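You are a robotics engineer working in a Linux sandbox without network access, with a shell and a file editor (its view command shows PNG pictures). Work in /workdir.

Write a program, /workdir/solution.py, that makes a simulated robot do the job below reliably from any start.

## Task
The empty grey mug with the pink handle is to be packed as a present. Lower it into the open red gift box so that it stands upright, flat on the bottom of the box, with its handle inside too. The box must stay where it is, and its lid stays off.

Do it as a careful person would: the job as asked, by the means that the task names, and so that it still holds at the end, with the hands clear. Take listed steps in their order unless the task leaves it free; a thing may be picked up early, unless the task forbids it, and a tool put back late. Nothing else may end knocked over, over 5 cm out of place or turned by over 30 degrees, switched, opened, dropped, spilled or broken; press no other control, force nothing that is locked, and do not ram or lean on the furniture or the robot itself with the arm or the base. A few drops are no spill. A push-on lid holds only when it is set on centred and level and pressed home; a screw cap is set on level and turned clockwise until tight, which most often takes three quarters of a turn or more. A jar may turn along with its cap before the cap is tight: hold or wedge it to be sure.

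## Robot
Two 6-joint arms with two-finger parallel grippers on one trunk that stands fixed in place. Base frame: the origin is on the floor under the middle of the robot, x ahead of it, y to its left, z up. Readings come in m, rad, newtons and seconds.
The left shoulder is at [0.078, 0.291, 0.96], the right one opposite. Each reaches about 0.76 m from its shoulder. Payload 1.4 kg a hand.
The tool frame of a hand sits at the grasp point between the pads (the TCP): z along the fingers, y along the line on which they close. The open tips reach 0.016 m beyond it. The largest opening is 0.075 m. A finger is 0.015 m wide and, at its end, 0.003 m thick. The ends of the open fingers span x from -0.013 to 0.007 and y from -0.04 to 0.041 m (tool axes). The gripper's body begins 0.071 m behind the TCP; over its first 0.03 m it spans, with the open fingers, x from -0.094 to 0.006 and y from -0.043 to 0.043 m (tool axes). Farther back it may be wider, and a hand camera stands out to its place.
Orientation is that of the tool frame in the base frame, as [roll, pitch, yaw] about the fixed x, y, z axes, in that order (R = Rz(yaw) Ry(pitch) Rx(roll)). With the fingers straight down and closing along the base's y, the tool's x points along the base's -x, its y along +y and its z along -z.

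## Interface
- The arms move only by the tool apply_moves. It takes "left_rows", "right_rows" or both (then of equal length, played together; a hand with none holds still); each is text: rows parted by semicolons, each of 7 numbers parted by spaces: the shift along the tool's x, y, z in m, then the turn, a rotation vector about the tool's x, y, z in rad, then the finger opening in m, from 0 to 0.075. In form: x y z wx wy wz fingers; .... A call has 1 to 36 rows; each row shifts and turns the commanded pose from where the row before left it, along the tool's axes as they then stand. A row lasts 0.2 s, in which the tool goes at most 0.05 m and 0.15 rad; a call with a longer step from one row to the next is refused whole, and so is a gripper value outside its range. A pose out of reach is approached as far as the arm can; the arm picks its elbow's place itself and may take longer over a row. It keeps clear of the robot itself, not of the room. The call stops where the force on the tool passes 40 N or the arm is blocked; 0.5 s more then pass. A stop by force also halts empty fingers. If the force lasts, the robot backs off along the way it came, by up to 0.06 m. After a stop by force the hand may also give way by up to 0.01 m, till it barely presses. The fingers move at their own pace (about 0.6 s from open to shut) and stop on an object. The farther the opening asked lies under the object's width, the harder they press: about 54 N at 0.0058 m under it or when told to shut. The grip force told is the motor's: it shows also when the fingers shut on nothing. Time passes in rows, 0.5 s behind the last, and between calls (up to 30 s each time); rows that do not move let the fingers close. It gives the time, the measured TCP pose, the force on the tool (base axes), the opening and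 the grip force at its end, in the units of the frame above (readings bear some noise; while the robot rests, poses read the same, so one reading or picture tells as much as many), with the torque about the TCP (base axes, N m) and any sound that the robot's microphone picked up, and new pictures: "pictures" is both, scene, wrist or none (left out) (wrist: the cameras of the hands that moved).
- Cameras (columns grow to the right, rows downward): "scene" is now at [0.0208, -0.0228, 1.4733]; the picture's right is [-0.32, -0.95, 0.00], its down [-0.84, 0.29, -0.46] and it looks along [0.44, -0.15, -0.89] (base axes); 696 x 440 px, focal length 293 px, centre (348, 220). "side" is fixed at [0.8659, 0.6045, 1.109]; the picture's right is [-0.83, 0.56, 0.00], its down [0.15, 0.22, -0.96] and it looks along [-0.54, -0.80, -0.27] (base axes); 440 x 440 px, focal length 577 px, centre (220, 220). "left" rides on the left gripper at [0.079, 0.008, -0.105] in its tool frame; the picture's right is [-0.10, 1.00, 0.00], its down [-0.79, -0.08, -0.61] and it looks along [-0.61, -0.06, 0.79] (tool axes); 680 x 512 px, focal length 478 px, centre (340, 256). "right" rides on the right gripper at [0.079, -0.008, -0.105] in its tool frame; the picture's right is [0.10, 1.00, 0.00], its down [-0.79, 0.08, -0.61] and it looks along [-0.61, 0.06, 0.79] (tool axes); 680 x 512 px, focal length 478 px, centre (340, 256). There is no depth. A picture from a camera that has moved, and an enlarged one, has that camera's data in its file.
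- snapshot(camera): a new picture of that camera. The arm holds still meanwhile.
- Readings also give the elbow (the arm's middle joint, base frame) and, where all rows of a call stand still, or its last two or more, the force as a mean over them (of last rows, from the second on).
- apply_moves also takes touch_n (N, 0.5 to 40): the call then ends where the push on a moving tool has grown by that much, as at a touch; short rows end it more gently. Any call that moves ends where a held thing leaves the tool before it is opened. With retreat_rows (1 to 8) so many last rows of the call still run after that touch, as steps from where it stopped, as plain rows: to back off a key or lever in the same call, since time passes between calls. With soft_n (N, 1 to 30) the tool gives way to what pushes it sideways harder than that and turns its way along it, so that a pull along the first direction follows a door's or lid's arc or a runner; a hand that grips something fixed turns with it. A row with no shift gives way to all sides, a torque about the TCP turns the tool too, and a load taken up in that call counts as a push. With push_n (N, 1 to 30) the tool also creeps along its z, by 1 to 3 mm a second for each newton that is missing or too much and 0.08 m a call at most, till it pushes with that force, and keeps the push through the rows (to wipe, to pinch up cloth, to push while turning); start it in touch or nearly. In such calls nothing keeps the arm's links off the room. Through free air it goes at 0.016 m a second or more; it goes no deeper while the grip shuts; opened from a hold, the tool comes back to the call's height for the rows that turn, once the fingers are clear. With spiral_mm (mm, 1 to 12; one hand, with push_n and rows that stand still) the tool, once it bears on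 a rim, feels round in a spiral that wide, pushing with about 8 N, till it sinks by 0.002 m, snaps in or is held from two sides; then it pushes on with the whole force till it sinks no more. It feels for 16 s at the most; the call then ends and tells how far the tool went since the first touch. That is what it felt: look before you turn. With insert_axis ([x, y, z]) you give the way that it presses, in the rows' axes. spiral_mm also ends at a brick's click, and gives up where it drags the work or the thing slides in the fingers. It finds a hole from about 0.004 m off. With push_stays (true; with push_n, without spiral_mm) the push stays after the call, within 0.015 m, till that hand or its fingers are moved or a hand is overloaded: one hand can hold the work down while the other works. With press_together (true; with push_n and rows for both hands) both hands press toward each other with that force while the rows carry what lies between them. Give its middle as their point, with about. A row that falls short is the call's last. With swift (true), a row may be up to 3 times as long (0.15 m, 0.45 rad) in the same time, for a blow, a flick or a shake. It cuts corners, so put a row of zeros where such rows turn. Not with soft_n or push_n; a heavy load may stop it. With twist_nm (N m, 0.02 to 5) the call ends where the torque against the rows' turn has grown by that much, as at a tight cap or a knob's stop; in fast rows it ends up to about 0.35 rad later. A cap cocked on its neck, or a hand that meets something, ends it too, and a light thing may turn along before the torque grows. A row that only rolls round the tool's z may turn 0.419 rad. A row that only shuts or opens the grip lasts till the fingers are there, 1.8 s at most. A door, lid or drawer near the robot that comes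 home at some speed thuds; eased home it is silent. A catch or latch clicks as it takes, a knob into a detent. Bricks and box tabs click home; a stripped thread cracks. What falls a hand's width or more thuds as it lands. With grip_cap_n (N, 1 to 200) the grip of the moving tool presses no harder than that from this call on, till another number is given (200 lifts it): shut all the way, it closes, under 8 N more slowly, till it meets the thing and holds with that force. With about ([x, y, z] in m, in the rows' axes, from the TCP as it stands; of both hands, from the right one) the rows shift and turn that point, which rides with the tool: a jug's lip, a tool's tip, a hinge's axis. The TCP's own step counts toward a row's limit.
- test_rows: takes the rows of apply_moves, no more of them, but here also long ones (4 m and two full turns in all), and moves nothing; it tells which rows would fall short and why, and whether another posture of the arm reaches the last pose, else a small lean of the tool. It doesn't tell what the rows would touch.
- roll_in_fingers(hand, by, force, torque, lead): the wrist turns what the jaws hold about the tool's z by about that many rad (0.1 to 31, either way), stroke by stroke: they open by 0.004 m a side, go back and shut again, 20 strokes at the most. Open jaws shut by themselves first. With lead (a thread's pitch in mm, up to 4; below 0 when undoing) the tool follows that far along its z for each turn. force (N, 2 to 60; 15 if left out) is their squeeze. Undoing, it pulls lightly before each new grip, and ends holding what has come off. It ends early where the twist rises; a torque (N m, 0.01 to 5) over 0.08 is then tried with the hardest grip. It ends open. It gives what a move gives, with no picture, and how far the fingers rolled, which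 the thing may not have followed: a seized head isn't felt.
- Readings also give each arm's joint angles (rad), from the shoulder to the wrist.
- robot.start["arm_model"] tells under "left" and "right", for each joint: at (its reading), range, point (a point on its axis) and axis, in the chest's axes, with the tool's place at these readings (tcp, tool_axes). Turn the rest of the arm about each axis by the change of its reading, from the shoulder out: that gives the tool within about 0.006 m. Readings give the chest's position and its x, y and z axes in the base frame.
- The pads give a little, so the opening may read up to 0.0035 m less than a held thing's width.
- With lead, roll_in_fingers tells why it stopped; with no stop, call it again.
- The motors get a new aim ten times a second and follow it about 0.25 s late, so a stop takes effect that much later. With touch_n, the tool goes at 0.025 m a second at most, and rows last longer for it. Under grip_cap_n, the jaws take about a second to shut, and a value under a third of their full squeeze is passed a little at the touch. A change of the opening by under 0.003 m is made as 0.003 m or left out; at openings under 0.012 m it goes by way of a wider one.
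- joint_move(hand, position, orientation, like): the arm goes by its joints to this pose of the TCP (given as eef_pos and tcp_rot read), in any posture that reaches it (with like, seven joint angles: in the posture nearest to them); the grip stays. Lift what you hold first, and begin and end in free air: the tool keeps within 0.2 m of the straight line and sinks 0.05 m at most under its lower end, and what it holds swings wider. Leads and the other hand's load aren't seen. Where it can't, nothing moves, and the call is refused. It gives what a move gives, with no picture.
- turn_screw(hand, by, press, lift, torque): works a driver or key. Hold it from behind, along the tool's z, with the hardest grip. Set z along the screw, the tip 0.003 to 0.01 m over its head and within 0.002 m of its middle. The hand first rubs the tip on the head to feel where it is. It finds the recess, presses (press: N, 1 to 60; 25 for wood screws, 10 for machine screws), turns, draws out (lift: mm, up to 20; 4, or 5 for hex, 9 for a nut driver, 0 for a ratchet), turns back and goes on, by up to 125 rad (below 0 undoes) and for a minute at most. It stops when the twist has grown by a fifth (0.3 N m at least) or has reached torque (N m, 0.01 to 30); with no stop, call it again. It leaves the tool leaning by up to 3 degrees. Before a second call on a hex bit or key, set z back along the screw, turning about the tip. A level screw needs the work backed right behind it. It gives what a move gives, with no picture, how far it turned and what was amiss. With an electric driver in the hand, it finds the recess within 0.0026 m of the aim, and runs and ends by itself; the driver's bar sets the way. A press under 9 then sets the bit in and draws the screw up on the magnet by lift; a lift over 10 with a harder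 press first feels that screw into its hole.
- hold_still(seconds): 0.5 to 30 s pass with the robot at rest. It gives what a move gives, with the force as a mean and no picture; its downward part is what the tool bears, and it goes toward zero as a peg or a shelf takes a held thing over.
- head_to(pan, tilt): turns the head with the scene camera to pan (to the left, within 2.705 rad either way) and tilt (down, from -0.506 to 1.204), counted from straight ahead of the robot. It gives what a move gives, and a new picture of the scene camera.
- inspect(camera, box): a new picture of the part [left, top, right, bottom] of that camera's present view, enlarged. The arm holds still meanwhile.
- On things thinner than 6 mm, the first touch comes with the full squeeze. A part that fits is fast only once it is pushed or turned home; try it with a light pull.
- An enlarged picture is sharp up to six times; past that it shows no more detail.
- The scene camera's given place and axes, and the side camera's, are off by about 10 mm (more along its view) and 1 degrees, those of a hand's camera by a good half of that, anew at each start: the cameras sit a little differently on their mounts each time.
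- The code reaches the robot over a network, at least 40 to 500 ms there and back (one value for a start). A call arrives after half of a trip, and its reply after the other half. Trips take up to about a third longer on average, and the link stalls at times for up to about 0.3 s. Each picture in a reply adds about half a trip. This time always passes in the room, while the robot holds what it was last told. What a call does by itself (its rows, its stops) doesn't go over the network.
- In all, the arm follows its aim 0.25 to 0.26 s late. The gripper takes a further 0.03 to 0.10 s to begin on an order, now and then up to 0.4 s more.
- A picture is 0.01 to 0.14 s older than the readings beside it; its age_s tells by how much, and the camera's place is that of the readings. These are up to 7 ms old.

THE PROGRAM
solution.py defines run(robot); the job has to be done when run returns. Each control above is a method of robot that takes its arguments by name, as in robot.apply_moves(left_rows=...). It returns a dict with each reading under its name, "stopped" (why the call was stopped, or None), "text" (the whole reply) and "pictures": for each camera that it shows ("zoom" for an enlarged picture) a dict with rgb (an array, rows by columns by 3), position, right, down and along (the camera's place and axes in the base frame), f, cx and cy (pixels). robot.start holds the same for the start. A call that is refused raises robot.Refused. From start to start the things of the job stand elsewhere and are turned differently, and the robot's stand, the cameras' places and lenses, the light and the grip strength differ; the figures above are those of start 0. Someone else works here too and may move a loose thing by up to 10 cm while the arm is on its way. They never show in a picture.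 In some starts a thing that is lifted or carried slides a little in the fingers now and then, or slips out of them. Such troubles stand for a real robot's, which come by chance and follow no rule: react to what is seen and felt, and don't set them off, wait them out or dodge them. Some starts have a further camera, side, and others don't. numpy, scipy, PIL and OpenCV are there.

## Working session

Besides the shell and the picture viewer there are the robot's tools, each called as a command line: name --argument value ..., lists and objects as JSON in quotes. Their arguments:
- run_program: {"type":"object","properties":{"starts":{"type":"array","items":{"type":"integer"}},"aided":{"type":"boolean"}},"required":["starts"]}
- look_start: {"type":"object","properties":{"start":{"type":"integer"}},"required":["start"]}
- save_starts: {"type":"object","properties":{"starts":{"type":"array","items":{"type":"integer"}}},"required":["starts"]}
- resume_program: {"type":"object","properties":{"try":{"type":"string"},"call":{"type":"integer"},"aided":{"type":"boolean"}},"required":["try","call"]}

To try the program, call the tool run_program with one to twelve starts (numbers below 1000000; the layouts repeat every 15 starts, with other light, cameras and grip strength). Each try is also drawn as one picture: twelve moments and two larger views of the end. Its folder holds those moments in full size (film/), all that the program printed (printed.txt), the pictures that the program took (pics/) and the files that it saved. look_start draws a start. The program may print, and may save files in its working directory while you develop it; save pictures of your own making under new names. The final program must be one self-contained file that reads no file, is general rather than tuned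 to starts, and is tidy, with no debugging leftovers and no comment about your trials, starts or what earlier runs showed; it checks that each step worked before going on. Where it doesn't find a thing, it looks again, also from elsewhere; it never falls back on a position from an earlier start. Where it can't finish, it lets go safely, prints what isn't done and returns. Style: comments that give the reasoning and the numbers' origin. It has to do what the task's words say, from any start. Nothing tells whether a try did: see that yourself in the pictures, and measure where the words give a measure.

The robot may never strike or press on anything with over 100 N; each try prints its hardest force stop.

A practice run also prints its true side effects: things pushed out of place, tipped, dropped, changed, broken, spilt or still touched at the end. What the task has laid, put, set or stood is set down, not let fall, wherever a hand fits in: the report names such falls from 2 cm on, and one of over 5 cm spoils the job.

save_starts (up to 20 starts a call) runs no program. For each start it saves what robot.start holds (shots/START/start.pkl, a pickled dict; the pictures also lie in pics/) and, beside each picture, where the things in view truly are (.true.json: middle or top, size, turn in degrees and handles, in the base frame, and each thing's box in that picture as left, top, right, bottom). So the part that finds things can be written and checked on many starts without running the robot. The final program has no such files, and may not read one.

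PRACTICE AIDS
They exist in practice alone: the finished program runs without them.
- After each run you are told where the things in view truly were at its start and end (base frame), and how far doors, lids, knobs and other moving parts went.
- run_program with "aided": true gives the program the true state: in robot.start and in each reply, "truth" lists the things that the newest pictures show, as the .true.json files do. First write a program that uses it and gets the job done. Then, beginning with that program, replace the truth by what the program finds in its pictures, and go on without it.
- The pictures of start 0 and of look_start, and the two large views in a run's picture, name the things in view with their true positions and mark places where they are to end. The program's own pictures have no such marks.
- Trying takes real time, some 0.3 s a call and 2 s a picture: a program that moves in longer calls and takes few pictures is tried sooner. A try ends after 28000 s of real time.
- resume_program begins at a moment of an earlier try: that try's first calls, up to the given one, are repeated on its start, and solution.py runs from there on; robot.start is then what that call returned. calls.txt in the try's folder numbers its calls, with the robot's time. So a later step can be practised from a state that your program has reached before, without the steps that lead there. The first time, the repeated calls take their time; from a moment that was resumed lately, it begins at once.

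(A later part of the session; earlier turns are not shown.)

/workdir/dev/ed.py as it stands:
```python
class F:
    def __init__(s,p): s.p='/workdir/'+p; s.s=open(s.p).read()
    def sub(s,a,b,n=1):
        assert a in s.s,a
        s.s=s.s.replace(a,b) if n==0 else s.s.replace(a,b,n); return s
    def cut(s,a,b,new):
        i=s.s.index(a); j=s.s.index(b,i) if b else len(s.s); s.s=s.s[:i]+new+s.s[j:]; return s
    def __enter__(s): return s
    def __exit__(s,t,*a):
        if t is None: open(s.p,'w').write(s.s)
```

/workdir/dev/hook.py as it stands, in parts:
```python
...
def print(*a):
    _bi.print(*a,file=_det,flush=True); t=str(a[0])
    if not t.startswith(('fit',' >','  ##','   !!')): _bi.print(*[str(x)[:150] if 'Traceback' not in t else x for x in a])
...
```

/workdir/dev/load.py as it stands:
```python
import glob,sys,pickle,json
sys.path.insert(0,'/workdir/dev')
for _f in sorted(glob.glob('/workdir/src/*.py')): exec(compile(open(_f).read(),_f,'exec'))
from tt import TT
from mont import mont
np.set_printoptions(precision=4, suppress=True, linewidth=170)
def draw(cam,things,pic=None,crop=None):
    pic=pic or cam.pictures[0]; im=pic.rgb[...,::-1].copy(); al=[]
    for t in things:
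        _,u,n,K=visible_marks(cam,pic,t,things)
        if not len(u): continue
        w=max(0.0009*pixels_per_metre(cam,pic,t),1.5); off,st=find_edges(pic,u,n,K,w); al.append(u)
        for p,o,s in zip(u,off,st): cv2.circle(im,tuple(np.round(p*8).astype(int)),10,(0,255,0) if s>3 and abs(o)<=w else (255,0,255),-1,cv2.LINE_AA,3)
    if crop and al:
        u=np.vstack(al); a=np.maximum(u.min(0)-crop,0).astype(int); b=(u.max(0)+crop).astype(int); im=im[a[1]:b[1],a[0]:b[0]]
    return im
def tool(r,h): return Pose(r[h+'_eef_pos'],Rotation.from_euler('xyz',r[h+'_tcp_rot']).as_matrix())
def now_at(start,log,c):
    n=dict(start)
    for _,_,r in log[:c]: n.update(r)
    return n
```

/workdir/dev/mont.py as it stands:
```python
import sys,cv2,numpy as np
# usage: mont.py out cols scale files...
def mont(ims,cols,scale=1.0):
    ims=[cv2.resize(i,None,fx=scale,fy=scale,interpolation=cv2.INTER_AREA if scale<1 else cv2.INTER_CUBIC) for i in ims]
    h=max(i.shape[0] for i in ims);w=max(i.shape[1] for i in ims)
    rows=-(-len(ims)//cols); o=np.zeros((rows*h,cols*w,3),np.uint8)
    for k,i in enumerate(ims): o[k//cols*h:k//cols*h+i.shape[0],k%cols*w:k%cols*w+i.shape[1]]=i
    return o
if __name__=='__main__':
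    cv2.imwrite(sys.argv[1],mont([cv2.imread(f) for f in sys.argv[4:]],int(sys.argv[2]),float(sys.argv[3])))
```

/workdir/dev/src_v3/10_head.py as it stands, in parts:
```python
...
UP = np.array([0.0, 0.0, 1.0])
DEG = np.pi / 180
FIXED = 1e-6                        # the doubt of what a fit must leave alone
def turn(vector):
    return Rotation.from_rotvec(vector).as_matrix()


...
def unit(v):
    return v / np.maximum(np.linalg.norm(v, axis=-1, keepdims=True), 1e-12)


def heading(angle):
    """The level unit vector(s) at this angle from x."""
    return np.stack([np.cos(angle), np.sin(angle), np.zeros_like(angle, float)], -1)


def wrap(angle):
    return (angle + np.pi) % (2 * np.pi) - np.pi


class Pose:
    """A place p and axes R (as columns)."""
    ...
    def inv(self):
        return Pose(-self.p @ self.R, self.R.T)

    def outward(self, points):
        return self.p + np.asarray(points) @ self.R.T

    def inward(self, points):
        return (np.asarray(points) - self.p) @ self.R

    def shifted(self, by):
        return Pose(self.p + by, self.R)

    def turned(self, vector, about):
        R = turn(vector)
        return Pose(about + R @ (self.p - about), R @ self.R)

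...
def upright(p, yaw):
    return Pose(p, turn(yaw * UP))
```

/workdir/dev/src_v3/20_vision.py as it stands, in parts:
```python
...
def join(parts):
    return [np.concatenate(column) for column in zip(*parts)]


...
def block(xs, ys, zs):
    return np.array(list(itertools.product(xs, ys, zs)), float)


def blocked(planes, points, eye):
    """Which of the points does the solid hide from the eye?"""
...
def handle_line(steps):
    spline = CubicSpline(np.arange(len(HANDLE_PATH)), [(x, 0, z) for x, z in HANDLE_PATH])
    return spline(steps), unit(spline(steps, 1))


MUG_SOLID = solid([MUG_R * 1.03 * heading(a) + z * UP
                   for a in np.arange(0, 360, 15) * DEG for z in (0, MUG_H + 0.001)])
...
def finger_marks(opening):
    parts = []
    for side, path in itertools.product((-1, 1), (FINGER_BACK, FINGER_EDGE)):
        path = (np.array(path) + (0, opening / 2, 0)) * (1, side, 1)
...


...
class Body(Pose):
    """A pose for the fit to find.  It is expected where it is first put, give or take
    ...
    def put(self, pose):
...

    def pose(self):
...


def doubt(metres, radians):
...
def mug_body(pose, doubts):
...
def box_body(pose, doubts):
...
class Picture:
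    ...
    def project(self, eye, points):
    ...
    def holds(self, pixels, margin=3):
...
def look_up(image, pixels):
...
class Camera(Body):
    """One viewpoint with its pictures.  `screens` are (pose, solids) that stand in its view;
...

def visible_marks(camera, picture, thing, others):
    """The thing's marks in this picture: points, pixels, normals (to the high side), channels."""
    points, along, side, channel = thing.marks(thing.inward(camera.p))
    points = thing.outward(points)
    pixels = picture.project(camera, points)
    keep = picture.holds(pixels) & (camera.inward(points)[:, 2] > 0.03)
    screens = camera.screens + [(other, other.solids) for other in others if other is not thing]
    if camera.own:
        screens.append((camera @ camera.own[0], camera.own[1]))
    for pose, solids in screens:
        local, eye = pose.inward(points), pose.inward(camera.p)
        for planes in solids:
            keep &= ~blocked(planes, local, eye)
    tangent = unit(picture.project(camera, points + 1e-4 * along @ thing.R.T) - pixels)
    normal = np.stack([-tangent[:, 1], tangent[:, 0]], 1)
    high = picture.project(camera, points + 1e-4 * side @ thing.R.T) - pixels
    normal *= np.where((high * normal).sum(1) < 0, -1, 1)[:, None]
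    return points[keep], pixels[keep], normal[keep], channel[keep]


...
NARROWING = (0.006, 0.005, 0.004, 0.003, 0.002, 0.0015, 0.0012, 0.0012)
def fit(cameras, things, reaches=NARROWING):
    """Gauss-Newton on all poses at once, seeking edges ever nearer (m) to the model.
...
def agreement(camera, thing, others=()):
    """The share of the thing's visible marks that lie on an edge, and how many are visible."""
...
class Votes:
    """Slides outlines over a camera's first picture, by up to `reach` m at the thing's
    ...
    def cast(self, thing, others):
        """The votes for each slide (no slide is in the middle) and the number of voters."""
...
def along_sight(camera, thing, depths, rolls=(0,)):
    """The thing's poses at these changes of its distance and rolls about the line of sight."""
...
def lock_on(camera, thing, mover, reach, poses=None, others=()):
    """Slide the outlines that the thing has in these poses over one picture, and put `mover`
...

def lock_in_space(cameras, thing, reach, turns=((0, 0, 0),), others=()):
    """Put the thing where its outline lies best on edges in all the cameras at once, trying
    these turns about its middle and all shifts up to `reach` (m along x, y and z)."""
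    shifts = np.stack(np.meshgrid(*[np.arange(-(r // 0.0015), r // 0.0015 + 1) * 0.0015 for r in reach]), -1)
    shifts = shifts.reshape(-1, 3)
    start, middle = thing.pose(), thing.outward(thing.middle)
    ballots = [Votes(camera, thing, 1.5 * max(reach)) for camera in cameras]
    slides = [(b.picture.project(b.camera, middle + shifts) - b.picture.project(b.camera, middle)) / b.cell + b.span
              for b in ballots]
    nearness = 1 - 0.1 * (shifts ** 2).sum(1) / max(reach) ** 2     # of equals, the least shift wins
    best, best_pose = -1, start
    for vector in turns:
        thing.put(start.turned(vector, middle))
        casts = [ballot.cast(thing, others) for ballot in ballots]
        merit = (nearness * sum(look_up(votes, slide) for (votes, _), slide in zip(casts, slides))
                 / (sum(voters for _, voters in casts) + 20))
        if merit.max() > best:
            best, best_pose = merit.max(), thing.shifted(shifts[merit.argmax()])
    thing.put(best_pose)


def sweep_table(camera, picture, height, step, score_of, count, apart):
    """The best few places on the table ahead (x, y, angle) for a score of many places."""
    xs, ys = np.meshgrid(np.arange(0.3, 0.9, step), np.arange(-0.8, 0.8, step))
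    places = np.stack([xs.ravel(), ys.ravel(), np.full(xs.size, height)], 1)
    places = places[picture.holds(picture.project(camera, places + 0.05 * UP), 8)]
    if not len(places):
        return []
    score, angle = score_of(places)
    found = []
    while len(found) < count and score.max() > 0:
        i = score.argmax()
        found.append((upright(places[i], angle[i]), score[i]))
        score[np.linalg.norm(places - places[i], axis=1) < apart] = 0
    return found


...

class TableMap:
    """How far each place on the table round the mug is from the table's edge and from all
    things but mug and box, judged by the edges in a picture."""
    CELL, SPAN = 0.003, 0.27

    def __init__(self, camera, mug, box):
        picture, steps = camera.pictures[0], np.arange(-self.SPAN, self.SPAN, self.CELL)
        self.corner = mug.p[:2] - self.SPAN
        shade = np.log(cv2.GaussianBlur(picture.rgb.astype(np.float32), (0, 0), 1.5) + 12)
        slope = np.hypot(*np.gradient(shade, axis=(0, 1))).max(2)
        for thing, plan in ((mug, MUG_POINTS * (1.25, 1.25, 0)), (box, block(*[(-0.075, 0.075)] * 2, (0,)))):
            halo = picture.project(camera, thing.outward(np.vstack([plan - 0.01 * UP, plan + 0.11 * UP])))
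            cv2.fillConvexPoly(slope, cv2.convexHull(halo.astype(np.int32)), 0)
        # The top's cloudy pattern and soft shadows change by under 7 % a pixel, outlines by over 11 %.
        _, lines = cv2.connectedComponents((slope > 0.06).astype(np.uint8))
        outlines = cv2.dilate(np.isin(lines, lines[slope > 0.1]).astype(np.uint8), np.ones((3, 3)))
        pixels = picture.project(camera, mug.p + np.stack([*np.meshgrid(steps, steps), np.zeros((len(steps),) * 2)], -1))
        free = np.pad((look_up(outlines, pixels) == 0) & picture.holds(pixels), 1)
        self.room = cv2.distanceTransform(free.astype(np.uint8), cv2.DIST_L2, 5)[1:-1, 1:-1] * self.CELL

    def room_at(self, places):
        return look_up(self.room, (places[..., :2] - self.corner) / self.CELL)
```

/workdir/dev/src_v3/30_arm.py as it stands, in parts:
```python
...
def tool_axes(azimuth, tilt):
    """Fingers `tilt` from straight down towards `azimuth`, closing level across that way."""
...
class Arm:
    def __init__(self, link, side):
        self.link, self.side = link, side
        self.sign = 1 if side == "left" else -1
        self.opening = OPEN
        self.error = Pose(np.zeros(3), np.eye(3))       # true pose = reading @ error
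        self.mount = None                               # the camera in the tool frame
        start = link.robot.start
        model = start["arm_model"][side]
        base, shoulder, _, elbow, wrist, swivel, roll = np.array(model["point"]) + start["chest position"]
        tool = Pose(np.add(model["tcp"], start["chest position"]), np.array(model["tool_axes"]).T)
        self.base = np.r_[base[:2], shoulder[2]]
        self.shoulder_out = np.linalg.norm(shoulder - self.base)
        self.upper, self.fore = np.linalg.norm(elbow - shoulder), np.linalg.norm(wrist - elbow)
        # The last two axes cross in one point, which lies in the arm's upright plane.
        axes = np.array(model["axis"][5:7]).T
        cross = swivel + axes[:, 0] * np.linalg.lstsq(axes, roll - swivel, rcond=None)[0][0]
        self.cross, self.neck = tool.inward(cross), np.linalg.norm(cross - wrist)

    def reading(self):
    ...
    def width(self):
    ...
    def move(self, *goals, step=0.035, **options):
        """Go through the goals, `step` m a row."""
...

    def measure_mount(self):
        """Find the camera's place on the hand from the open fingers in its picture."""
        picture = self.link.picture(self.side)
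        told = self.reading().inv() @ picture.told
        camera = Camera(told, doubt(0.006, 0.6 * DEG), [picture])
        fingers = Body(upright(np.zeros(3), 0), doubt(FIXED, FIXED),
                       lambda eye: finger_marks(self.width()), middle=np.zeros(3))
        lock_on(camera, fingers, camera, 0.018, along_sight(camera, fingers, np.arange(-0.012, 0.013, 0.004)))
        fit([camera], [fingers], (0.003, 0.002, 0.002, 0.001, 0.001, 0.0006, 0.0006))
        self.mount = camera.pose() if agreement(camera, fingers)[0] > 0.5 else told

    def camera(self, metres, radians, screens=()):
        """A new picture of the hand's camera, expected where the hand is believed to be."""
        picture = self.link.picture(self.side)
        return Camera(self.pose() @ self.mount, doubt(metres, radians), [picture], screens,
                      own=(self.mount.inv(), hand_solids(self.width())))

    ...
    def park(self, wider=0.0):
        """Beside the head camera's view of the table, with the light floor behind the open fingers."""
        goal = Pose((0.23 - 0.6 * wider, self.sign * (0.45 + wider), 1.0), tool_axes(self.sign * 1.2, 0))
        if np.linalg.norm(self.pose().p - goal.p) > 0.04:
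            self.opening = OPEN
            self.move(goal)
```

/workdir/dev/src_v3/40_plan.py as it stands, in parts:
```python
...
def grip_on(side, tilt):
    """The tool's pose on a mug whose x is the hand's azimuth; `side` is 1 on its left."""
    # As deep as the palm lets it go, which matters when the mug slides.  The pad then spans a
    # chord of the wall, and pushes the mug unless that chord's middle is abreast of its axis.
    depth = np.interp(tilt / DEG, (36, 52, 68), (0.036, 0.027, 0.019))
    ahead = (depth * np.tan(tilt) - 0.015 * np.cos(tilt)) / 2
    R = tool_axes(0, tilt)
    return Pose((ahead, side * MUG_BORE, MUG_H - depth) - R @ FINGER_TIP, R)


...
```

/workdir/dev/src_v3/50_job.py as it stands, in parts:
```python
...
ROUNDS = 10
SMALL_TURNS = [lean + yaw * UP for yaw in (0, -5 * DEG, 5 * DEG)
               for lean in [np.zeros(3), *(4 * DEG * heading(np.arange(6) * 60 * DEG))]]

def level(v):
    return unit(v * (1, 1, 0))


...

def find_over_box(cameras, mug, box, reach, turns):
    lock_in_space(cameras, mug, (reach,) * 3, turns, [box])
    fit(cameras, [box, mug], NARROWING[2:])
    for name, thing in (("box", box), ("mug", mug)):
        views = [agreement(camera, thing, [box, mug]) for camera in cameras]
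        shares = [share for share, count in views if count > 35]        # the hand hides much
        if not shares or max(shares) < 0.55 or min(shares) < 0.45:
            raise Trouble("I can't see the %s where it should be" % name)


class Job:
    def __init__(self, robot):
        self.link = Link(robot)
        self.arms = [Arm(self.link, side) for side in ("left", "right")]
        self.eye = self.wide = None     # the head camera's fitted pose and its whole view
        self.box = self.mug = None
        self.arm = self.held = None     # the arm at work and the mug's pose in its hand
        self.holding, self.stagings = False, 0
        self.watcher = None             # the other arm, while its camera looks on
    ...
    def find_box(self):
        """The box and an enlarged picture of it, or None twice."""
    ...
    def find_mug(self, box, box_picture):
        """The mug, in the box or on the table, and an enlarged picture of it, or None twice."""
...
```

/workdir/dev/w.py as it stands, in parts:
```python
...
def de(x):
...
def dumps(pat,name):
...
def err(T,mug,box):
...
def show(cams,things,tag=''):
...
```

```bash
cd /workdir && cat > dev/mt.py <<'E'
exec(open('dev/load.py').read())
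from PIL import Image
def pic_of(d,n,cam):
    for k in (n,n+1,n-1):
        f='%s/pics/%03d_%s'%(d,k,cam)
        try: j=json.load(open(f+'.json'))
        except Exception: continue
        return f,j
def mounts(pat):
    for d in sorted(glob.glob('runs/'+pat)):
        try: start,log=pickle.load(open(d+'/log.pkl','rb'))
        except Exception: continue
        seen=set()
        for c,(n,k,r) in enumerate(log[:8]):
            if n=='snapshot' and k['camera'] not in seen:
                seen.add(k['camera']); yield d,c+1,k['camera'],r
if __name__=='__main__':
    for d,c,h,r in mounts('010_start7'):
        print(d,c,h,pic_of(d,c,h)); 
E
python3 dev/mt.py | cut -c1-600; grep measure_mount runs/0{08,09,10}*/detail.txt | cut -c1-120
```

```text
runs/010_start7 2 left ('runs/010_start7/pics/002_left', {'position': [0.1943, 0.3775, 1.1019], 'right': [-0.8942, 0.4477, -0.0013], 'down': [0.3515, 0.7039, 0.6173], 'along': [0.2772, 0.5515, -0.7867], 'f': 478.0, 'cx': 340.0, 'cy': 256.0, 'age_s': 0.03})
runs/010_start7 4 right ('runs/010_start7/pics/005_right', {'position': [0.1932, -0.3778, 1.1043], 'right': [0.8913, 0.4535, -0.0016], 'down': [0.3596, -0.7047, 0.6117], 'along': [0.2762, -0.5457, -0.7911], 'f': 478.0, 'cx': 340.0, 'cy': 256.0, 'age_s': 0.029})
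runs/009_start1/detail.txt:fit001 c2 measure_mount | 0.91/100 | cam[-1.0, 1.0, 10.0] [0.1, -0.4, -0.0]
runs/009_start1/detail.txt:fit002 c4 measure_mount | 1.00/100 | cam[-8.0, -2.0, 3.0] [0.2, -0.4, -0.1]
runs/009_start10/detail.txt:fit001 c2 measure_mount | 0.92/100 | cam[5.0, -7.0, 1.0] [0.1, -0.3, 0.2]
runs/009_start10/detail.txt:fit002 c4 measure_mount | 0.96/100 | cam[9.0, 2.0, -8.0] [-0.1, -0.2, 0.1]
runs/009_start14/detail.txt:fit001 c2 measure_mount | 0.94/100 | cam[7.0, -8.0, 3.0] [0.1, -0.2, 0.1]
runs/009_start14/detail.txt:fit002 c4 measure_mount | 0.97/100 | cam[-3.0, 1.0, 7.0] [-0.1, -0.3, -0.0]
runs/009_start3/detail.txt:fit001 c2 measure_mount | 1.00/100 | cam[-4.0, 3.0, 3.0] [-0.0, -0.5, -0.0]
runs/009_start3/detail.txt:fit002 c4 measure_mount | 0.98/100 | cam[-4.0, 6.0, 4.0] [-0.1, -0.4, -0.1]
runs/009_start4/detail.txt:fit001 c2 measure_mount | 0.99/100 | cam[-4.0, 4.0, 5.0] [-0.0, -0.2, -0.1]
runs/009_start4/detail.txt:fit002 c4 measure_mount | 0.99/100 | cam[2.0, 1.0, -0.0] [-0.5, -0.2, 0.3]
runs/009_start6/detail.txt:fit001 c1 measure_mount | 0.94/100 | cam[-0.0, -2.0, 2.0] [0.1, -0.2, -0.1]
runs/009_start6/detail.txt:fit002 c3 measure_mount | 1.00/100 | cam[-3.0, -1.0, 1.0] [-0.1, -0.5, 0.2]
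runs/010_start1/detail.txt:fit001 c2 measure_mount | 0.92/100 | cam[-1.0, 1.0, 10.0] [0.1, -0.4, -0.1]
runs/010_start1/detail.txt:fit002 c4 measure_mount | 0.99/100 | cam[-8.0, -2.0, 3.0] [0.2, -0.4, -0.1]
runs/010_start10/detail.txt:fit001 c2 measure_mount | 0.92/100 | cam[5.0, -8.0, 1.0] [0.1, -0.3, 0.2]
runs/010_start10/detail.txt:fit002 c4 measure_mount | 0.98/100 | cam[9.0, 2.0, -8.0] [0.0, -0.2, 0.0]
runs/010_start11/detail.txt:fit001 c2 measure_mount | 0.92/100 | cam[-3.0, 1.0, 2.0] [0.1, -0.4, -0.3]
runs/010_start11/detail.txt:fit002 c4 measure_mount | 1.00/100 | cam[1.0, -5.0, 6.0] [-0.1, -0.3, 0.2]
runs/010_start13/detail.txt:fit001 c2 measure_mount | 1.00/100 | cam[1.0, 2.0, -7.0] [0.1, -0.3, -0.1]
runs/010_start13/detail.txt:fit002 c4 measure_mount | 0.98/100 | cam[0.0, 2.0, 4.0] [0.4, -0.3, -0.4]
runs/010_start14/detail.txt:fit001 c2 measure_mount | 0.94/100 | cam[7.0, -8.0, 3.0] [0.1, -0.2, 0.1]
runs/010_start14/detail.txt:fit002 c4 measure_mount | 0.97/100 | cam[-3.0, 1.0, 7.0] [-0.1, -0.3, -0.0]
runs/010_start4/detail.txt:fit001 c2 measure_mount | 0.99/100 | cam[-4.0, 4.0, 5.0] [-0.0, -0.2, -0.1]
runs/010_start4/detail.txt:fit002 c4 measure_mount | 0.99/100 | cam[2.0, 1.0, -0.0] [-0.5, -0.2, 0.3]
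runs/010_start5/detail.txt:fit001 c2 measure_mount | 1.00/100 | cam[5.0, 3.0, 2.0] [-0.1, -0.3, 0.1]
runs/010_start5/detail.txt:fit002 c4 measure_mount | 1.00/100 | cam[5.0, 0.0, -2.0] [-0.0, -0.3, 0.0]
runs/010_start7/detail.txt:fit001 c2 measure_mount | 0.96/100 | cam[3.0, -0.0, -7.0] [0.4, -0.3, -0.4]
runs/010_start7/detail.txt:fit002 c4 measure_mount | 0.67/100 | cam[5.0, 4.0, -13.0] [-0.3, -0.1, 0.1]
runs/010_start9/detail.txt:fit001 c2 measure_mount | 0.91/100 | cam[5.0, -1.0, -8.0] [0.0, -0.2, 0.1]
runs/010_start9/detail.txt:fit002 c4 measure_mount | 1.00/100 | cam[-0.0, 2.0, -6.0] [-0.3, -0.5, 0.2]grep: runs/008*/detail.txt: No such file or directory
```

```bash
cd /workdir && python3 dev/mont.py /tmp/a.png 2 0.9 runs/010_start7/fit001_measure_mount.jpg runs/010_start7/fit002_measure_mount.jpg runs/010_start1/fit001_measure_mount.jpg runs/010_start9/fit002_measure_mount.jpg
```

```text
(no output)
```

View /tmp/a.png

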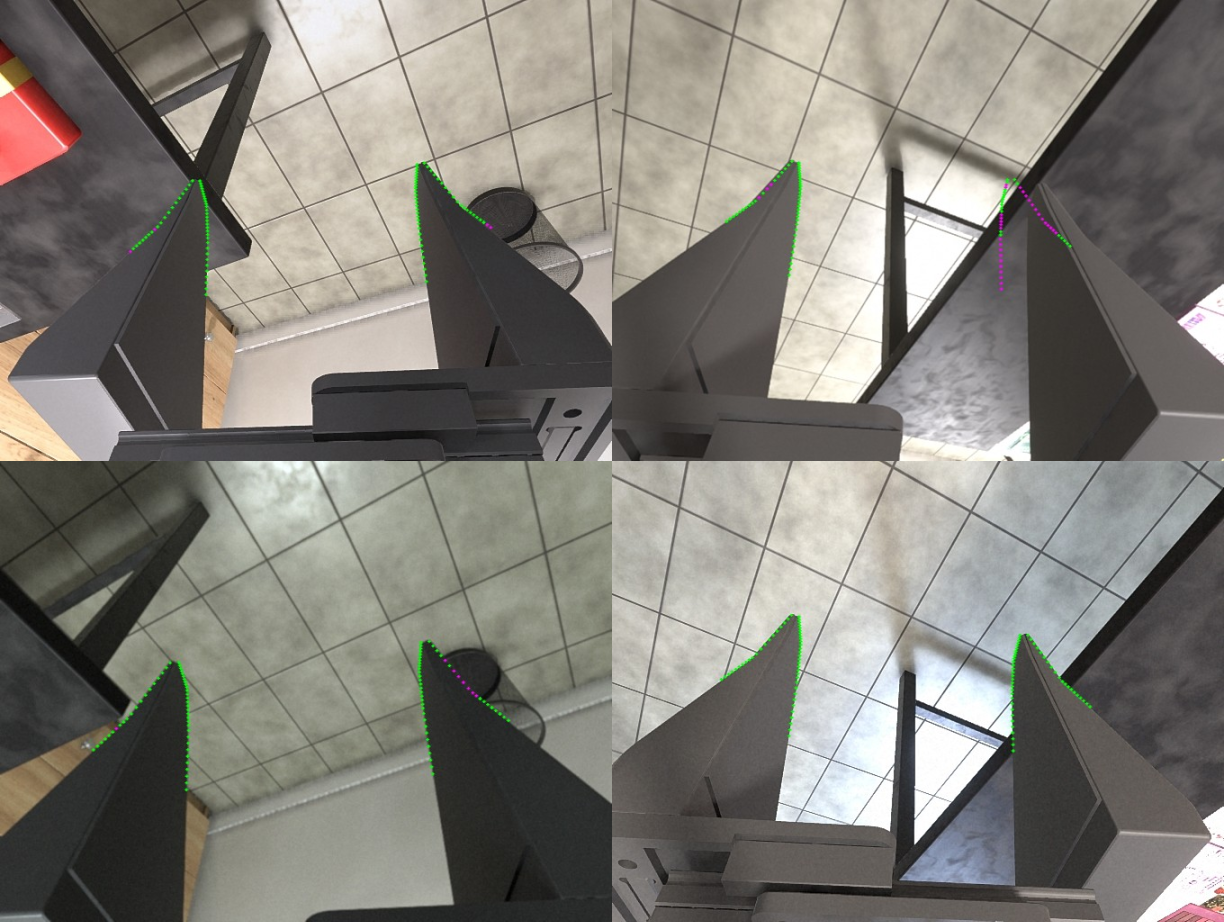

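```bash
cd /workdir && python3 - <<'E'
import sys; sys.path.insert(0,'dev')
from ed import F
with F('src/40_plan.py') as f:
    f.cut("    # As deep as the palm lets it go","    ahead =",'''    # The pad spans a chord of the wall.  Deeper than this, the chord is so long that the
    # pinch wedges itself loose; and it pushes the mug unless its middle is abreast of the axis.
    depth = np.interp(tilt / DEG, (36, 52, 68), (0.030, 0.023, 0.017))
''')
with F('src/20_vision.py') as f:
    f.sub('''def sweep_table(''','''def find_mount(picture, told, opening):
    """The camera's pose on the hand, from the open fingers in its picture, and how well they fit."""
    fits = []
    for depth in np.arange(-0.015, 0.016, 0.005):
        camera = Camera(told, doubt(0.006, 0.6 * DEG), [picture])
        fingers = Body(upright(np.zeros(3), 0), doubt(FIXED, FIXED),
                       lambda eye: finger_marks(opening), middle=np.zeros(3))
        lock_on(camera, fingers, camera, 0.018, along_sight(camera, fingers, [depth]))
        fit([camera], [fingers], (0.003, 0.002, 0.002, 0.001, 0.001, 0.0006, 0.0006))
        fits.append((agreement(camera, fingers)[0], camera.pose()))
    return max(fits, key=lambda found: found[0])


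def sweep_table(''')
with F('src/30_arm.py') as f:
    f.cut('''    def measure_mount(self):''','''    def camera(self''','''    def measure_mount(self):
        """The dark fingers vanish against anything dark: then turn to another background."""
        parked, fits = self.pose(), []
        for swing in (0, 0.4, -0.3):
            if swing:
                self.move(parked.turned(self.sign * swing * UP, parked.p))
            picture = self.link.picture(self.side)
            fits.append(find_mount(picture, self.reading().inv() @ picture.told, self.width()))
            if fits[-1][0] > 0.85:
                break
        self.mount = max(fits, key=lambda found: found[0])[1]

''')
    f.sub("tool_axes(self.sign * 1.2, 0)","tool_axes(self.sign * 1.45, 0)")
E
cat >> dev/mt.py <<'E'
def P(f,j):
    j=dict(j); j['rgb']=np.array(Image.open(f+'.png').convert('RGB')); return Picture(j)
if __name__=='__main__':
    for d,c,h,r in mounts('01*'):
        p=P(*pic_of(d,c,h)); told=tool(r,h).inv()@p.told
        s,m=find_mount(p,told,r[h+'_grip_width']); print(d,h,'%.2f'%s,np.round((m.p-told.p)*1e3,1))
E
python3 dev/mt.py | tail -18
```

```text
runs/010_start7 2 left ('runs/010_start7/pics/002_left', {'position': [0.1943, 0.3775, 1.1019], 'right': [-0.8942, 0.4477, -0.0013], 'down': [0.3515, 0.7039, 0.6173], 'along': [0.2772, 0.5515, -0.7867], 'f': 478.0, 'cx': 340.0, 'cy': 256.0, 'age_s': 0.03})
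runs/010_start7 4 right ('runs/010_start7/pics/005_right', {'position': [0.1932, -0.3778, 1.1043], 'right': [0.8913, 0.4535, -0.0016], 'down': [0.3596, -0.7047, 0.6117], 'along': [0.2762, -0.5457, -0.7911], 'f': 478.0, 'cx': 340.0, 'cy': 256.0, 'age_s': 0.029})Traceback (most recent call last):
  File "/workdir/dev/mt.py", line 24, in <module>
    p=P(*pic_of(d,c,h)); told=tool(r,h).inv()@p.told
                              ~~~~^^^^^
  File "<string>", line 17, in tool
KeyError: 'left_eef_pos'
```

```bash
cd /workdir && python3 - <<'E'
s=open('dev/mt.py').read()
s=s.replace("yield d,c+1,k['camera'],r","yield d,c+1,k['camera'],now_at(start,log,c+1)").replace("""if __name__=='__main__':
    for d,c,h,r in mounts('010_start7'):
        print(d,c,h,pic_of(d,c,h)); 
""","")
open('dev/mt.py','w').write(s)
E
python3 dev/mt.py | tail -18; ls runs/010_start5/pics | head -40 | tr '\n' ' '; head -30 runs/010_start5/calls.txt | cut -c1-100
```

```text
runs/010_start1 left 0.92 [-1.5  1.2  9.8]
runs/010_start1 right 0.99 [-7.8 -2.3  2.8]
runs/010_start10 left 0.92 [ 4.8 -7.6  0.8]
runs/010_start10 right 0.98 [ 9.2  2.3 -7.7]
runs/010_start11 left 0.92 [-2.8  1.4  2.1]
runs/010_start11 right 1.00 [ 0.7 -5.2  5.9]
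runs/010_start13 left 1.00 [ 0.6  1.8 -7.4]
runs/010_start13 right 0.98 [0.4 1.8 3.9]
runs/010_start14 left 0.94 [ 7.4 -8.2  3.4]
runs/010_start14 right 0.97 [-2.5  1.   6.8]
runs/010_start4 left 0.99 [-3.9  4.   4.8]
runs/010_start4 right 0.99 [ 2.4  1.5 -0.2]
runs/010_start5 left 1.00 [5.  2.9 2.1]
runs/010_start5 right 1.00 [ 5.1  0.4 -1.7]
runs/010_start7 left 0.96 [ 2.6 -0.  -7.3]
runs/010_start7 right 0.96 [-3.9  0.5  5. ]
runs/010_start9 left 0.92 [ 5.3 -1.4 -8. ]
runs/010_start9 right 1.00 [-0.3  2.  -5.8]
000_left.json 000_left.png 000_right.json 000_right.png 000_scene.json 000_scene.png 000_side.json 000_side.png 002_left.json 002_left.png 005_right.json 005_right.png 006_scene.json 006_scene.png 007_zoom.json 007_zoom.png 008_zoom.json 008_zoom.png 011_zoom.json 011_zoom.png 012_right.json 012_right.png 014_right.json 014_right.png 019_scene.json 019_scene.png 020_zoom.json 020_zoom.png 021_zoom.json 021_zoom.png 024_zoom.json 024_zoom.png 025_right.json 025_right.png 027_right.json 027_right.png 034_right.json 034_right.png 038_right.json 038_right.png 1 3.0 s apply_moves
2 3.1 s snapshot
3 6.2 s apply_moves
4 6.3 s snapshot
5 7.6 s head_to
6 8.2 s inspect
7 8.6 s inspect
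8 14.2 s apply_moves
9 14.2 s inspect
10 14.4 s snapshot
11 16.6 s apply_moves
12 16.6 s snapshot
13 17.8 s apply_moves
14 19.1 s apply_moves
15 23.7 s apply_moves
16 24.8 s head_to
17 25.3 s inspect
18 25.8 s inspect
19 30.8 s apply_moves
20 30.8 s inspect
21 31.0 s snapshot
22 33.1 s apply_moves
23 33.2 s snapshot
24 34.3 s apply_moves
25 35.1 s apply_moves
26 36.7 s apply_moves
27 37.5 s apply_moves
28 39.0 s apply_moves
29 39.1 s snapshot
30 41.6 s apply_moves
```

```bash
cd /workdir && grep -n -E '^fit0(09|1[0-4])|survey' runs/010_start5/detail.txt | cut -c1-200 | head -12; python3 dev/mont.py /tmp/a.png 2 1 runs/010_start5/pics/021_zoom.png runs/010_start5/fit012*.jpg
```

```text
6:fit006 c7 survey | 1.00/163 p[622.2, -121.6, 749.6] y2 l0.0 d[-3.4, -6.9, -0.4] | 0.96/240 p[580.0, 85.0, 750.5] y54 l0.0 d[-3.5, -6.9, 0.5] | cam[0.0, 1.0, -14.0] [-0.6, 0.3, 0.1]
7: > survey packed False ('mug', [0.617, 0.091, 0.8], 33.0, 0, 0.75)
13:fit009 c17 find_box | 0.96/124 p[625.8, -114.7, 764.8] y2 l0.6 d[3.6, 6.9, 15.3]
14:fit010 c17 find_mug | 0.19/136 p[638.5, -131.4, 773.4] y2 l2.6 d[12.8, -16.7, 4.6] | 0.96/118
15:fit011 c18 find_mug | 0.97/148 p[616.6, 3.4, 770.5] y-0 l0.6 d[-23.4, -1.6, 20.5] | 0.95/79
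16:fit012 c18 survey | 0.97/203 p[623.0, -121.2, 749.1] y2 l0.0 d[-2.8, -6.5, -0.9] | 0.81/366 p[615.8, -2.8, 751.0] y-137 l0.0 d[-0.8, -6.2, 1.0] | cam[0.0, 1.0, -15.0] [-0.6, 0.2, 0.1]
17: > survey packed False ('mug', [0.655, -0.001, 0.8], 23.0, 0, 0.75)
19:fit013 c21 locate_hand | 0.99/109 | cam[-1.0, -2.0, 2.0] [-0.2, -0.2, -0.3]
20:fit014 c23 locate_hand | 0.92/106 | cam[-2.0, 1.0, -1.0] [-0.0, -0.0, 0.6]
47:fit029 c98 survey | 0.96/201 p[622.2, -121.1, 749.2] y2 l0.0 d[-3.4, -6.3, -0.8] | 0.81/368 p[622.3, -6.6, 750.9] y-142 l0.0 d[-2.3, -6.1, 0.9] | cam[0.0, 0.0, -14.0] [-0.6, 0.3, 0.1]
48: > survey packed False ('mug', [0.662, -0.005, 0.8], 24.0, 0, 0.75)
62:fit037 c139 survey | 1.00/174 p[621.7, -121.6, 749.4] y2 l0.0 d[-3.9, -6.9, -0.6] | 0.96/278 p[573.7, 39.3, 750.7] y10 l0.0 d[-2.0, -6.5, 0.7] | cam[0.0, 1.0, -13.0] [-0.6, 0.4, 0.1]
```

View /tmp/a.png

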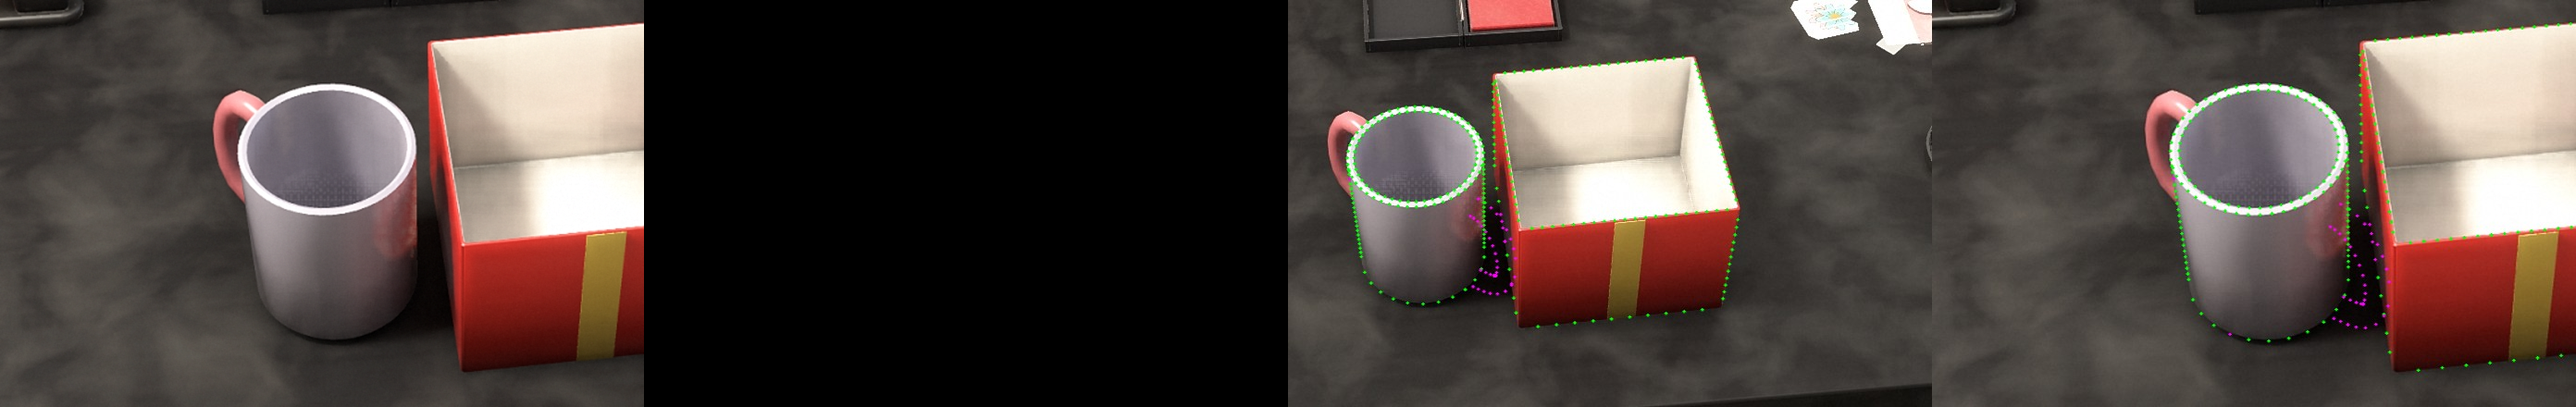

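```bash
cd /workdir && cat > dev/sv.py <<'E'
exec(open('dev/load.py').read())
from PIL import Image
def pics_by_call(d,log):
    fs=sorted(f for f in glob.glob(d+'/pics/*.png') if not f.split('/')[-1].startswith('000'))
    out={}; i=0
    for c,(n,k,r) in enumerate(log):
        if n in('snapshot','inspect','head_to') and i<len(fs):
            want={'snapshot':k.get('camera'),'inspect':'zoom','head_to':'scene'}[n]
            assert fs[i].endswith(want+'.png'),(d,c,fs[i],want)
            out[c]=fs[i]; i+=1
    return out
def data(f):
    j=json.load(open(f[:-4]+'.json')); j['rgb']=np.array(Image.open(f).convert('RGB')); return j
class Fake:
    class Refused(Exception): pass
    def __init__(s,start,log,c,pics): s.start=now_at(start,log,c+1); s.start['arm_model']=start['arm_model']; s.log,s.c,s.pics=log,c,pics; s.start['chest position']=start['chest position']
    def inspect(s,**k):
        if s.log[s.c+1][0]=='inspect': s.c+=1
        return dict(s.log[s.c][2],pictures={'zoom':data(s.pics[s.c])})
def surveys(pat):
    for d in sorted(glob.glob('runs/'+pat)):
        try: start,log=pickle.load(open(d+'/log.pkl','rb')); pics=pics_by_call(d,log)
        except Exception as e: print(d,repr(e)[:80]); continue
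        for c,(n,k,r) in enumerate(log):
            if n=='head_to' and c in pics and c+1<len(log) and log[c+1][0]=='inspect':
                j=Job(Fake(start,log,c,pics)); j.wide=Picture(data(pics[c])); j.eye=j.wide.told
                yield '%s:c%d'%(d[5:],c+1),j,{t['name']:t for t in r.get('truth',[]) if 'centre' in t}
if __name__=='__main__':
    S=[]; H=handle_yaw
    def handle_yaw(cams,mug,others=()):
        S.append((tag,cams,mug.pose(),[o.pose() for o in others],T.get('mug'))); return H(cams,mug,others)
    for tag,j,T in surveys(sys.argv[1]):
        try:
            b,bp=j.find_box()
            if b: j.find_mug(b,bp)
        except Exception as e: print(tag,repr(e))
    pickle.dump([(t,[(c.p,c.R,dict(rgb=c.pictures[0].rgb,f=c.pictures[0].f,cx=c.pictures[0].centre[0]+.5,cy=c.pictures[0].centre[1]+.5,position=c.p,right=c.R[:,0],down=c.R[:,1],along=c.R[:,2]),[(q.p,q.R,s) for q,s in c.screens]) for c in cams],(m.p,m.R),[(o.p,o.R) for o in os],T) for t,cams,m,os,T in S],open('/tmp/handles.pkl','wb')); print(len(S))
E
time python3 dev/sv.py '0[01][06789]_*' | tail -20
```

```text
010_start10:c114 IndexError('list index out of range')
010_start5:c232 IndexError('list index out of range')
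109
real	1m16.432s
user	1m12.512s
sys	0m3.990s
```

```bash
cd /workdir && python3 - <<'E'
import sys; sys.path.insert(0,'dev')
from ed import F
with F('src/20_vision.py') as f:
    f.sub('''def visible_marks(camera, picture, thing, others):''','''def in_sight(camera, points, others):
    """Which of the points are hidden neither by the robot nor by these other things?"""
    screens = camera.screens + [(other, other.solids) for other in others]
    if camera.own:
        screens.append((camera @ camera.own[0], camera.own[1]))
    shown = camera.inward(points)[:, 2] > 0.03
    for pose, solids in screens:
        local, eye = pose.inward(points), pose.inward(camera.p)
        for planes in solids:
            shown &= ~blocked(planes, local, eye)
    return shown


def visible_marks(camera, picture, thing, others):''')
    f.cut('''    keep = picture.holds(pixels) & (camera''','''    tangent = unit(picture.project''','''    keep = picture.holds(pixels) & in_sight(camera, points, [other for other in others if other is not thing])
''')
    f.cut('def handle_yaw(','class TableMap','''def handle_yaw(cameras, mug, others=(), span=180 * DEG):
    """The turn of the mug about its axis, up to `span` either way, that puts the handle on a
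    pink band of its width, and how many points of the handle then lie on such a band."""
    turns = np.arange(-span, span, 3 * DEG)
    middle, along = (np.vstack([line @ (mug.R @ turn(a * UP)).T for a in turns])
                     for line in handle_line(np.linspace(0.5, 5.5, 24)))
    middle = middle + mug.p
    merit, hits = np.zeros(len(turns)), np.zeros(len(turns))
    for camera in cameras:
        picture = camera.pictures[0]
        r, g, b = cv2.split(cv2.GaussianBlur(picture.rgb.astype(np.float32), (0, 0), 1.0) + 12)
        # The handle has 1.3 to 2.2 times as much red as green, the red card more, grey less.
        pink = np.clip((r / g - 1.15) / 0.25, 0, 1) * np.clip((2.8 - r / g) / 0.5, 0, 1) * (b > 0.7 * g)
        across = unit(np.cross(along, camera.p - middle))
        band = look_up(pink, picture.project(camera, middle + np.multiply.outer(
            (-0.003, 0, 0.003, -0.01, 0.01), across)))
        # The box's reflections are pink too, but broad; its edges are, but thin.
        value = band[:3].min(0) - 0.7 * band[3:].min(0) - 0.3 * band[3:].mean(0)
        shown = (picture.holds(picture.project(camera, middle)) & in_sight(camera, middle, others)
                 & ~blocked(MUG_SOLID, mug.inward(middle), mug.inward(camera.p)))
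        merit += (shown * (value - 0.25)).reshape(len(turns), -1).sum(1)
        hits += (shown * value.clip(0)).reshape(len(turns), -1).sum(1)
    best = np.convolve(np.r_[merit[-1], merit, merit[0]], np.ones(3), "valid").argmax()
    return turns[best], hits[best]


''')
E
cat > dev/hy.py <<'E'
exec(open('dev/load.py').read())
ims=[]; hs=[]
for tag,cams,m,os,T in pickle.load(open('/tmp/handles.pkl','rb')):
    cams=[Camera(Pose(p,R),doubt(FIXED,FIXED),[Picture(d)],[(Pose(a,b),s) for a,b,s in scr]) for p,R,d,scr in cams]
    mug=Pose(*m); os=[box_body(Pose(*o),doubt(1,1)) for o in os]
    y,h=handle_yaw(cams,mug,os); M=mug@upright(np.zeros(3),y)
    if not T: print(tag,'no truth %.1f'%h); continue
    e=wrap(M.yaw-(T['yaw']+20)*DEG)/DEG; far=np.linalg.norm(M.outward(.019*heading(-17*DEG))[:2]-T['centre'][:2])
    hs.append(h)
    if abs(e)>10 or h<4 or far>0.04:
        print(tag,'err %.0f hits %.1f far %.0f yaw %.0f'%(e,h,far*1e3,T['yaw']+20)); ims.append(draw(cams[0],[mug_body(M,doubt(1,1))],crop=40))
print(np.percentile(hs,[0,5,25,50]))
if ims: cv2.imwrite('/tmp/a.png',mont([cv2.resize(i,(300,300)) for i in ims[:12]],4,1))
E
python3 dev/hy.py
```

```text
007_start0:c74 err -14 hits 3.5 far 7 yaw 186
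[ 3.4686  6.0054 16.372  19.2602]
```

```bash
cd /workdir && python3 - <<'E'
import sys; sys.path.insert(0,'dev')
from ed import F
with F('src/50_job.py') as f:
    f.cut('def find_over_box(','class Job','''def agreement_of_all(cameras, thing, others):
    """The share over all cameras; it is zero where too little shows to tell."""
    shares, counts = np.array([agreement(camera, thing, others) for camera in cameras]).T
    return shares @ counts / counts.sum() if counts.sum() > 35 else 0.0


def find_held(cameras, mug, box):
    """Put the held mug where the cameras see it: near where the hand should have it or, if
    that fits clearly better, up to 3 cm away and swung in the fingers.  Returns how well it fits."""
    expected, found = mug.pose(), []
    for reach, leans, handicap in ((0.009, LEANS[:1], 0.0), (0.015, LEANS[:7], 0.03), (0.03, LEANS, 0.05)):
        body = Body(expected, mug.doubt * reach / 0.009, body_marks, [MUG_SOLID])
        lock_in_space(cameras, body, reach, leans, [box])
        fit(cameras, [box, body], NARROWING[2:6])
        yaw, pink = handle_yaw(cameras, body, [box], 36 * DEG)
        body.put(body @ upright(np.zeros(3), yaw if pink > 3 else 0.0))
        body.marks = mug_marks
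        fit(cameras, [box, body], NARROWING[3:])
        found.append((agreement_of_all(cameras, body, [box]) - handicap, [b.pose() for b in (body, box, *cameras)]))
        if found[-1][0] > 0.85:
            break
    share, poses = max(found, key=lambda option: option[0])
    for thing, pose in zip((mug, box, *cameras), poses):
        thing.put(pose)
    return share


''')
    f.cut('SMALL_TURNS =','\n\ndef level','''LEANS = [np.zeros(3)] + [ring * 6 * DEG * heading(k * 60 * DEG / ring) for ring in (1, 2, 3) for k in range(6 * ring)]
''')
with F('src/20_vision.py') as f:
    f.cut('def lock_in_space(','def find_mount','''def lock_in_space(cameras, thing, reach, turns, others):
    """Put the thing where its outline lies best on edges in all the cameras at once, trying
    these turns about its middle and all shifts up to `reach`."""
    shifts = block(*[np.arange(-(reach // 0.0015), reach // 0.0015 + 1) * 0.0015] * 3)
    start, middle = thing.pose(), thing.outward(thing.middle)
    ballots = [Votes(camera, thing, 1.5 * reach) for camera in cameras]
    slides = [(b.picture.project(b.camera, middle + shifts) - b.picture.project(b.camera, middle)) / b.cell + b.span
              for b in ballots]
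    nearness = 1 - 0.1 * (shifts ** 2).sum(1) / reach ** 2          # of equals, the least shift wins
    best, best_pose = -1, start
    for vector in turns:
        thing.put(start.turned(vector, middle))
        casts = [ballot.cast(thing, others) for ballot in ballots]
        merit = (nearness * sum(look_up(votes, slide) for (votes, _), slide in zip(casts, slides))
                 / (sum(voters for _, voters in casts) + 20))
        if merit.max() > best:
            best, best_pose = merit.max(), thing.shifted(shifts[merit.argmax()])
    thing.put(best_pose)


''')
with F('dev/w.py') as f:
    f.cut("if __name__=='__main__':",None,'''if __name__=='__main__':
    import time; ims=[]; E=[]
    for name in('find_over_box','find_held'):
      for tag,a,T in dumps(sys.argv[1],name):
        cams,mug,box,*rest=[de(x) for x in a]; t=time.time(); e0=err(T,mug,box)
        s=find_held(cams,mug,box)
        e=err(T,mug,box); bad=s<0.62 or (e is not None and (np.linalg.norm(e[:2])>4.5 or abs(e[4]-e[5])>1.6))
        if e is not None and abs(e[3])<90: E.append(np.r_[e[:4],e[4]-e[5],s])
        if bad or len(sys.argv)>2: print('%-18s s%.2f b%.2f %.1fs'%(tag,s,agreement_of_all(cams,box,[mug]),time.time()-t),' '.join('%.2f/%-3d'%agreement(c,mug,[mug,box]) for c in cams),np.round(e0,0) if e0 is not None else '',np.round(e,1) if e is not None else '','BAD' if bad else '')
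        if bad: ims.append(show(cams,[mug,box],tag))
    E=np.array(E); print(len(E),'mean',E.mean(0).round(2),'sd',E.std(0).round(2),'max',abs(E).max(0).round(1),'min share',E[:,5].min())
    if ims: cv2.imwrite('/tmp/a.png',mont(ims[::max(1,len(ims)//8)][:8],2,1))
''')
E
python3 dev/w.py '010*'
```

```text
010_start1:c95     s0.57 b0.84 0.5s 0.17/35  0.71/94  [12. 16.  5. -3.  3.  5.] [ 3.7 11.2  2.  -2.4  4.3  5. ] BAD
010_start1:c102    s0.57 b0.82 0.5s 0.60/5   0.62/125 [ 6.  7.  4. -1.  4.  8.] [ 2.5  6.4  1.5 -4.1  3.5  8. ] BAD
010_start14:c43    s0.60 b0.96 0.6s 0.93/55  0.37/76  [-1.  6.  1.  6.  2.  2.] [-0.3  0.5  6.1  5.5  1.9  2. ] BAD
010_start14:c48    s0.90 b1.00 0.1s 0.96/57  0.85/66  [ 3. -0.  1.  6.  0.  2.] [ 3.  -2.4  1.   5.9  0.2  2. ] BAD
010_start4:c73     s0.88 b0.96 0.1s 0.83/18  0.89/64  [ 4. -2.  0. -1.  2.  3.] [ 0.5 -1.8 -0.3 -0.7  1.2  3. ] BAD
010_start5:c42     s0.65 b0.91 0.5s 0.83/23  0.60/96  [-37. -21.   2. 179.   2.   5.] [-33.9 -16.   -3.1 179.4   3.6   5. ] BAD
010_start5:c47     s0.64 b0.90 0.5s 0.78/18  0.61/92  [-33. -19.  -2. 179.   0.   1.] [-33.3 -17.6   0.1 179.    2.1   1. ] BAD
010_start5:c56     s0.60 b0.92 0.5s 1.00/14  0.58/92  [-35. -14.   0. 179.   4.   0.] [-32.8 -18.1  -0.5 178.9   4.    0. ] BAD
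58 mean [ 0.39  0.4  -0.41  0.78 -0.28  0.85] sd [1.5  1.93 1.23 1.89 0.83 0.1 ] max [ 3.7 11.2  6.1  5.9  4.5  1. ] min share 0.5658914728682171
```

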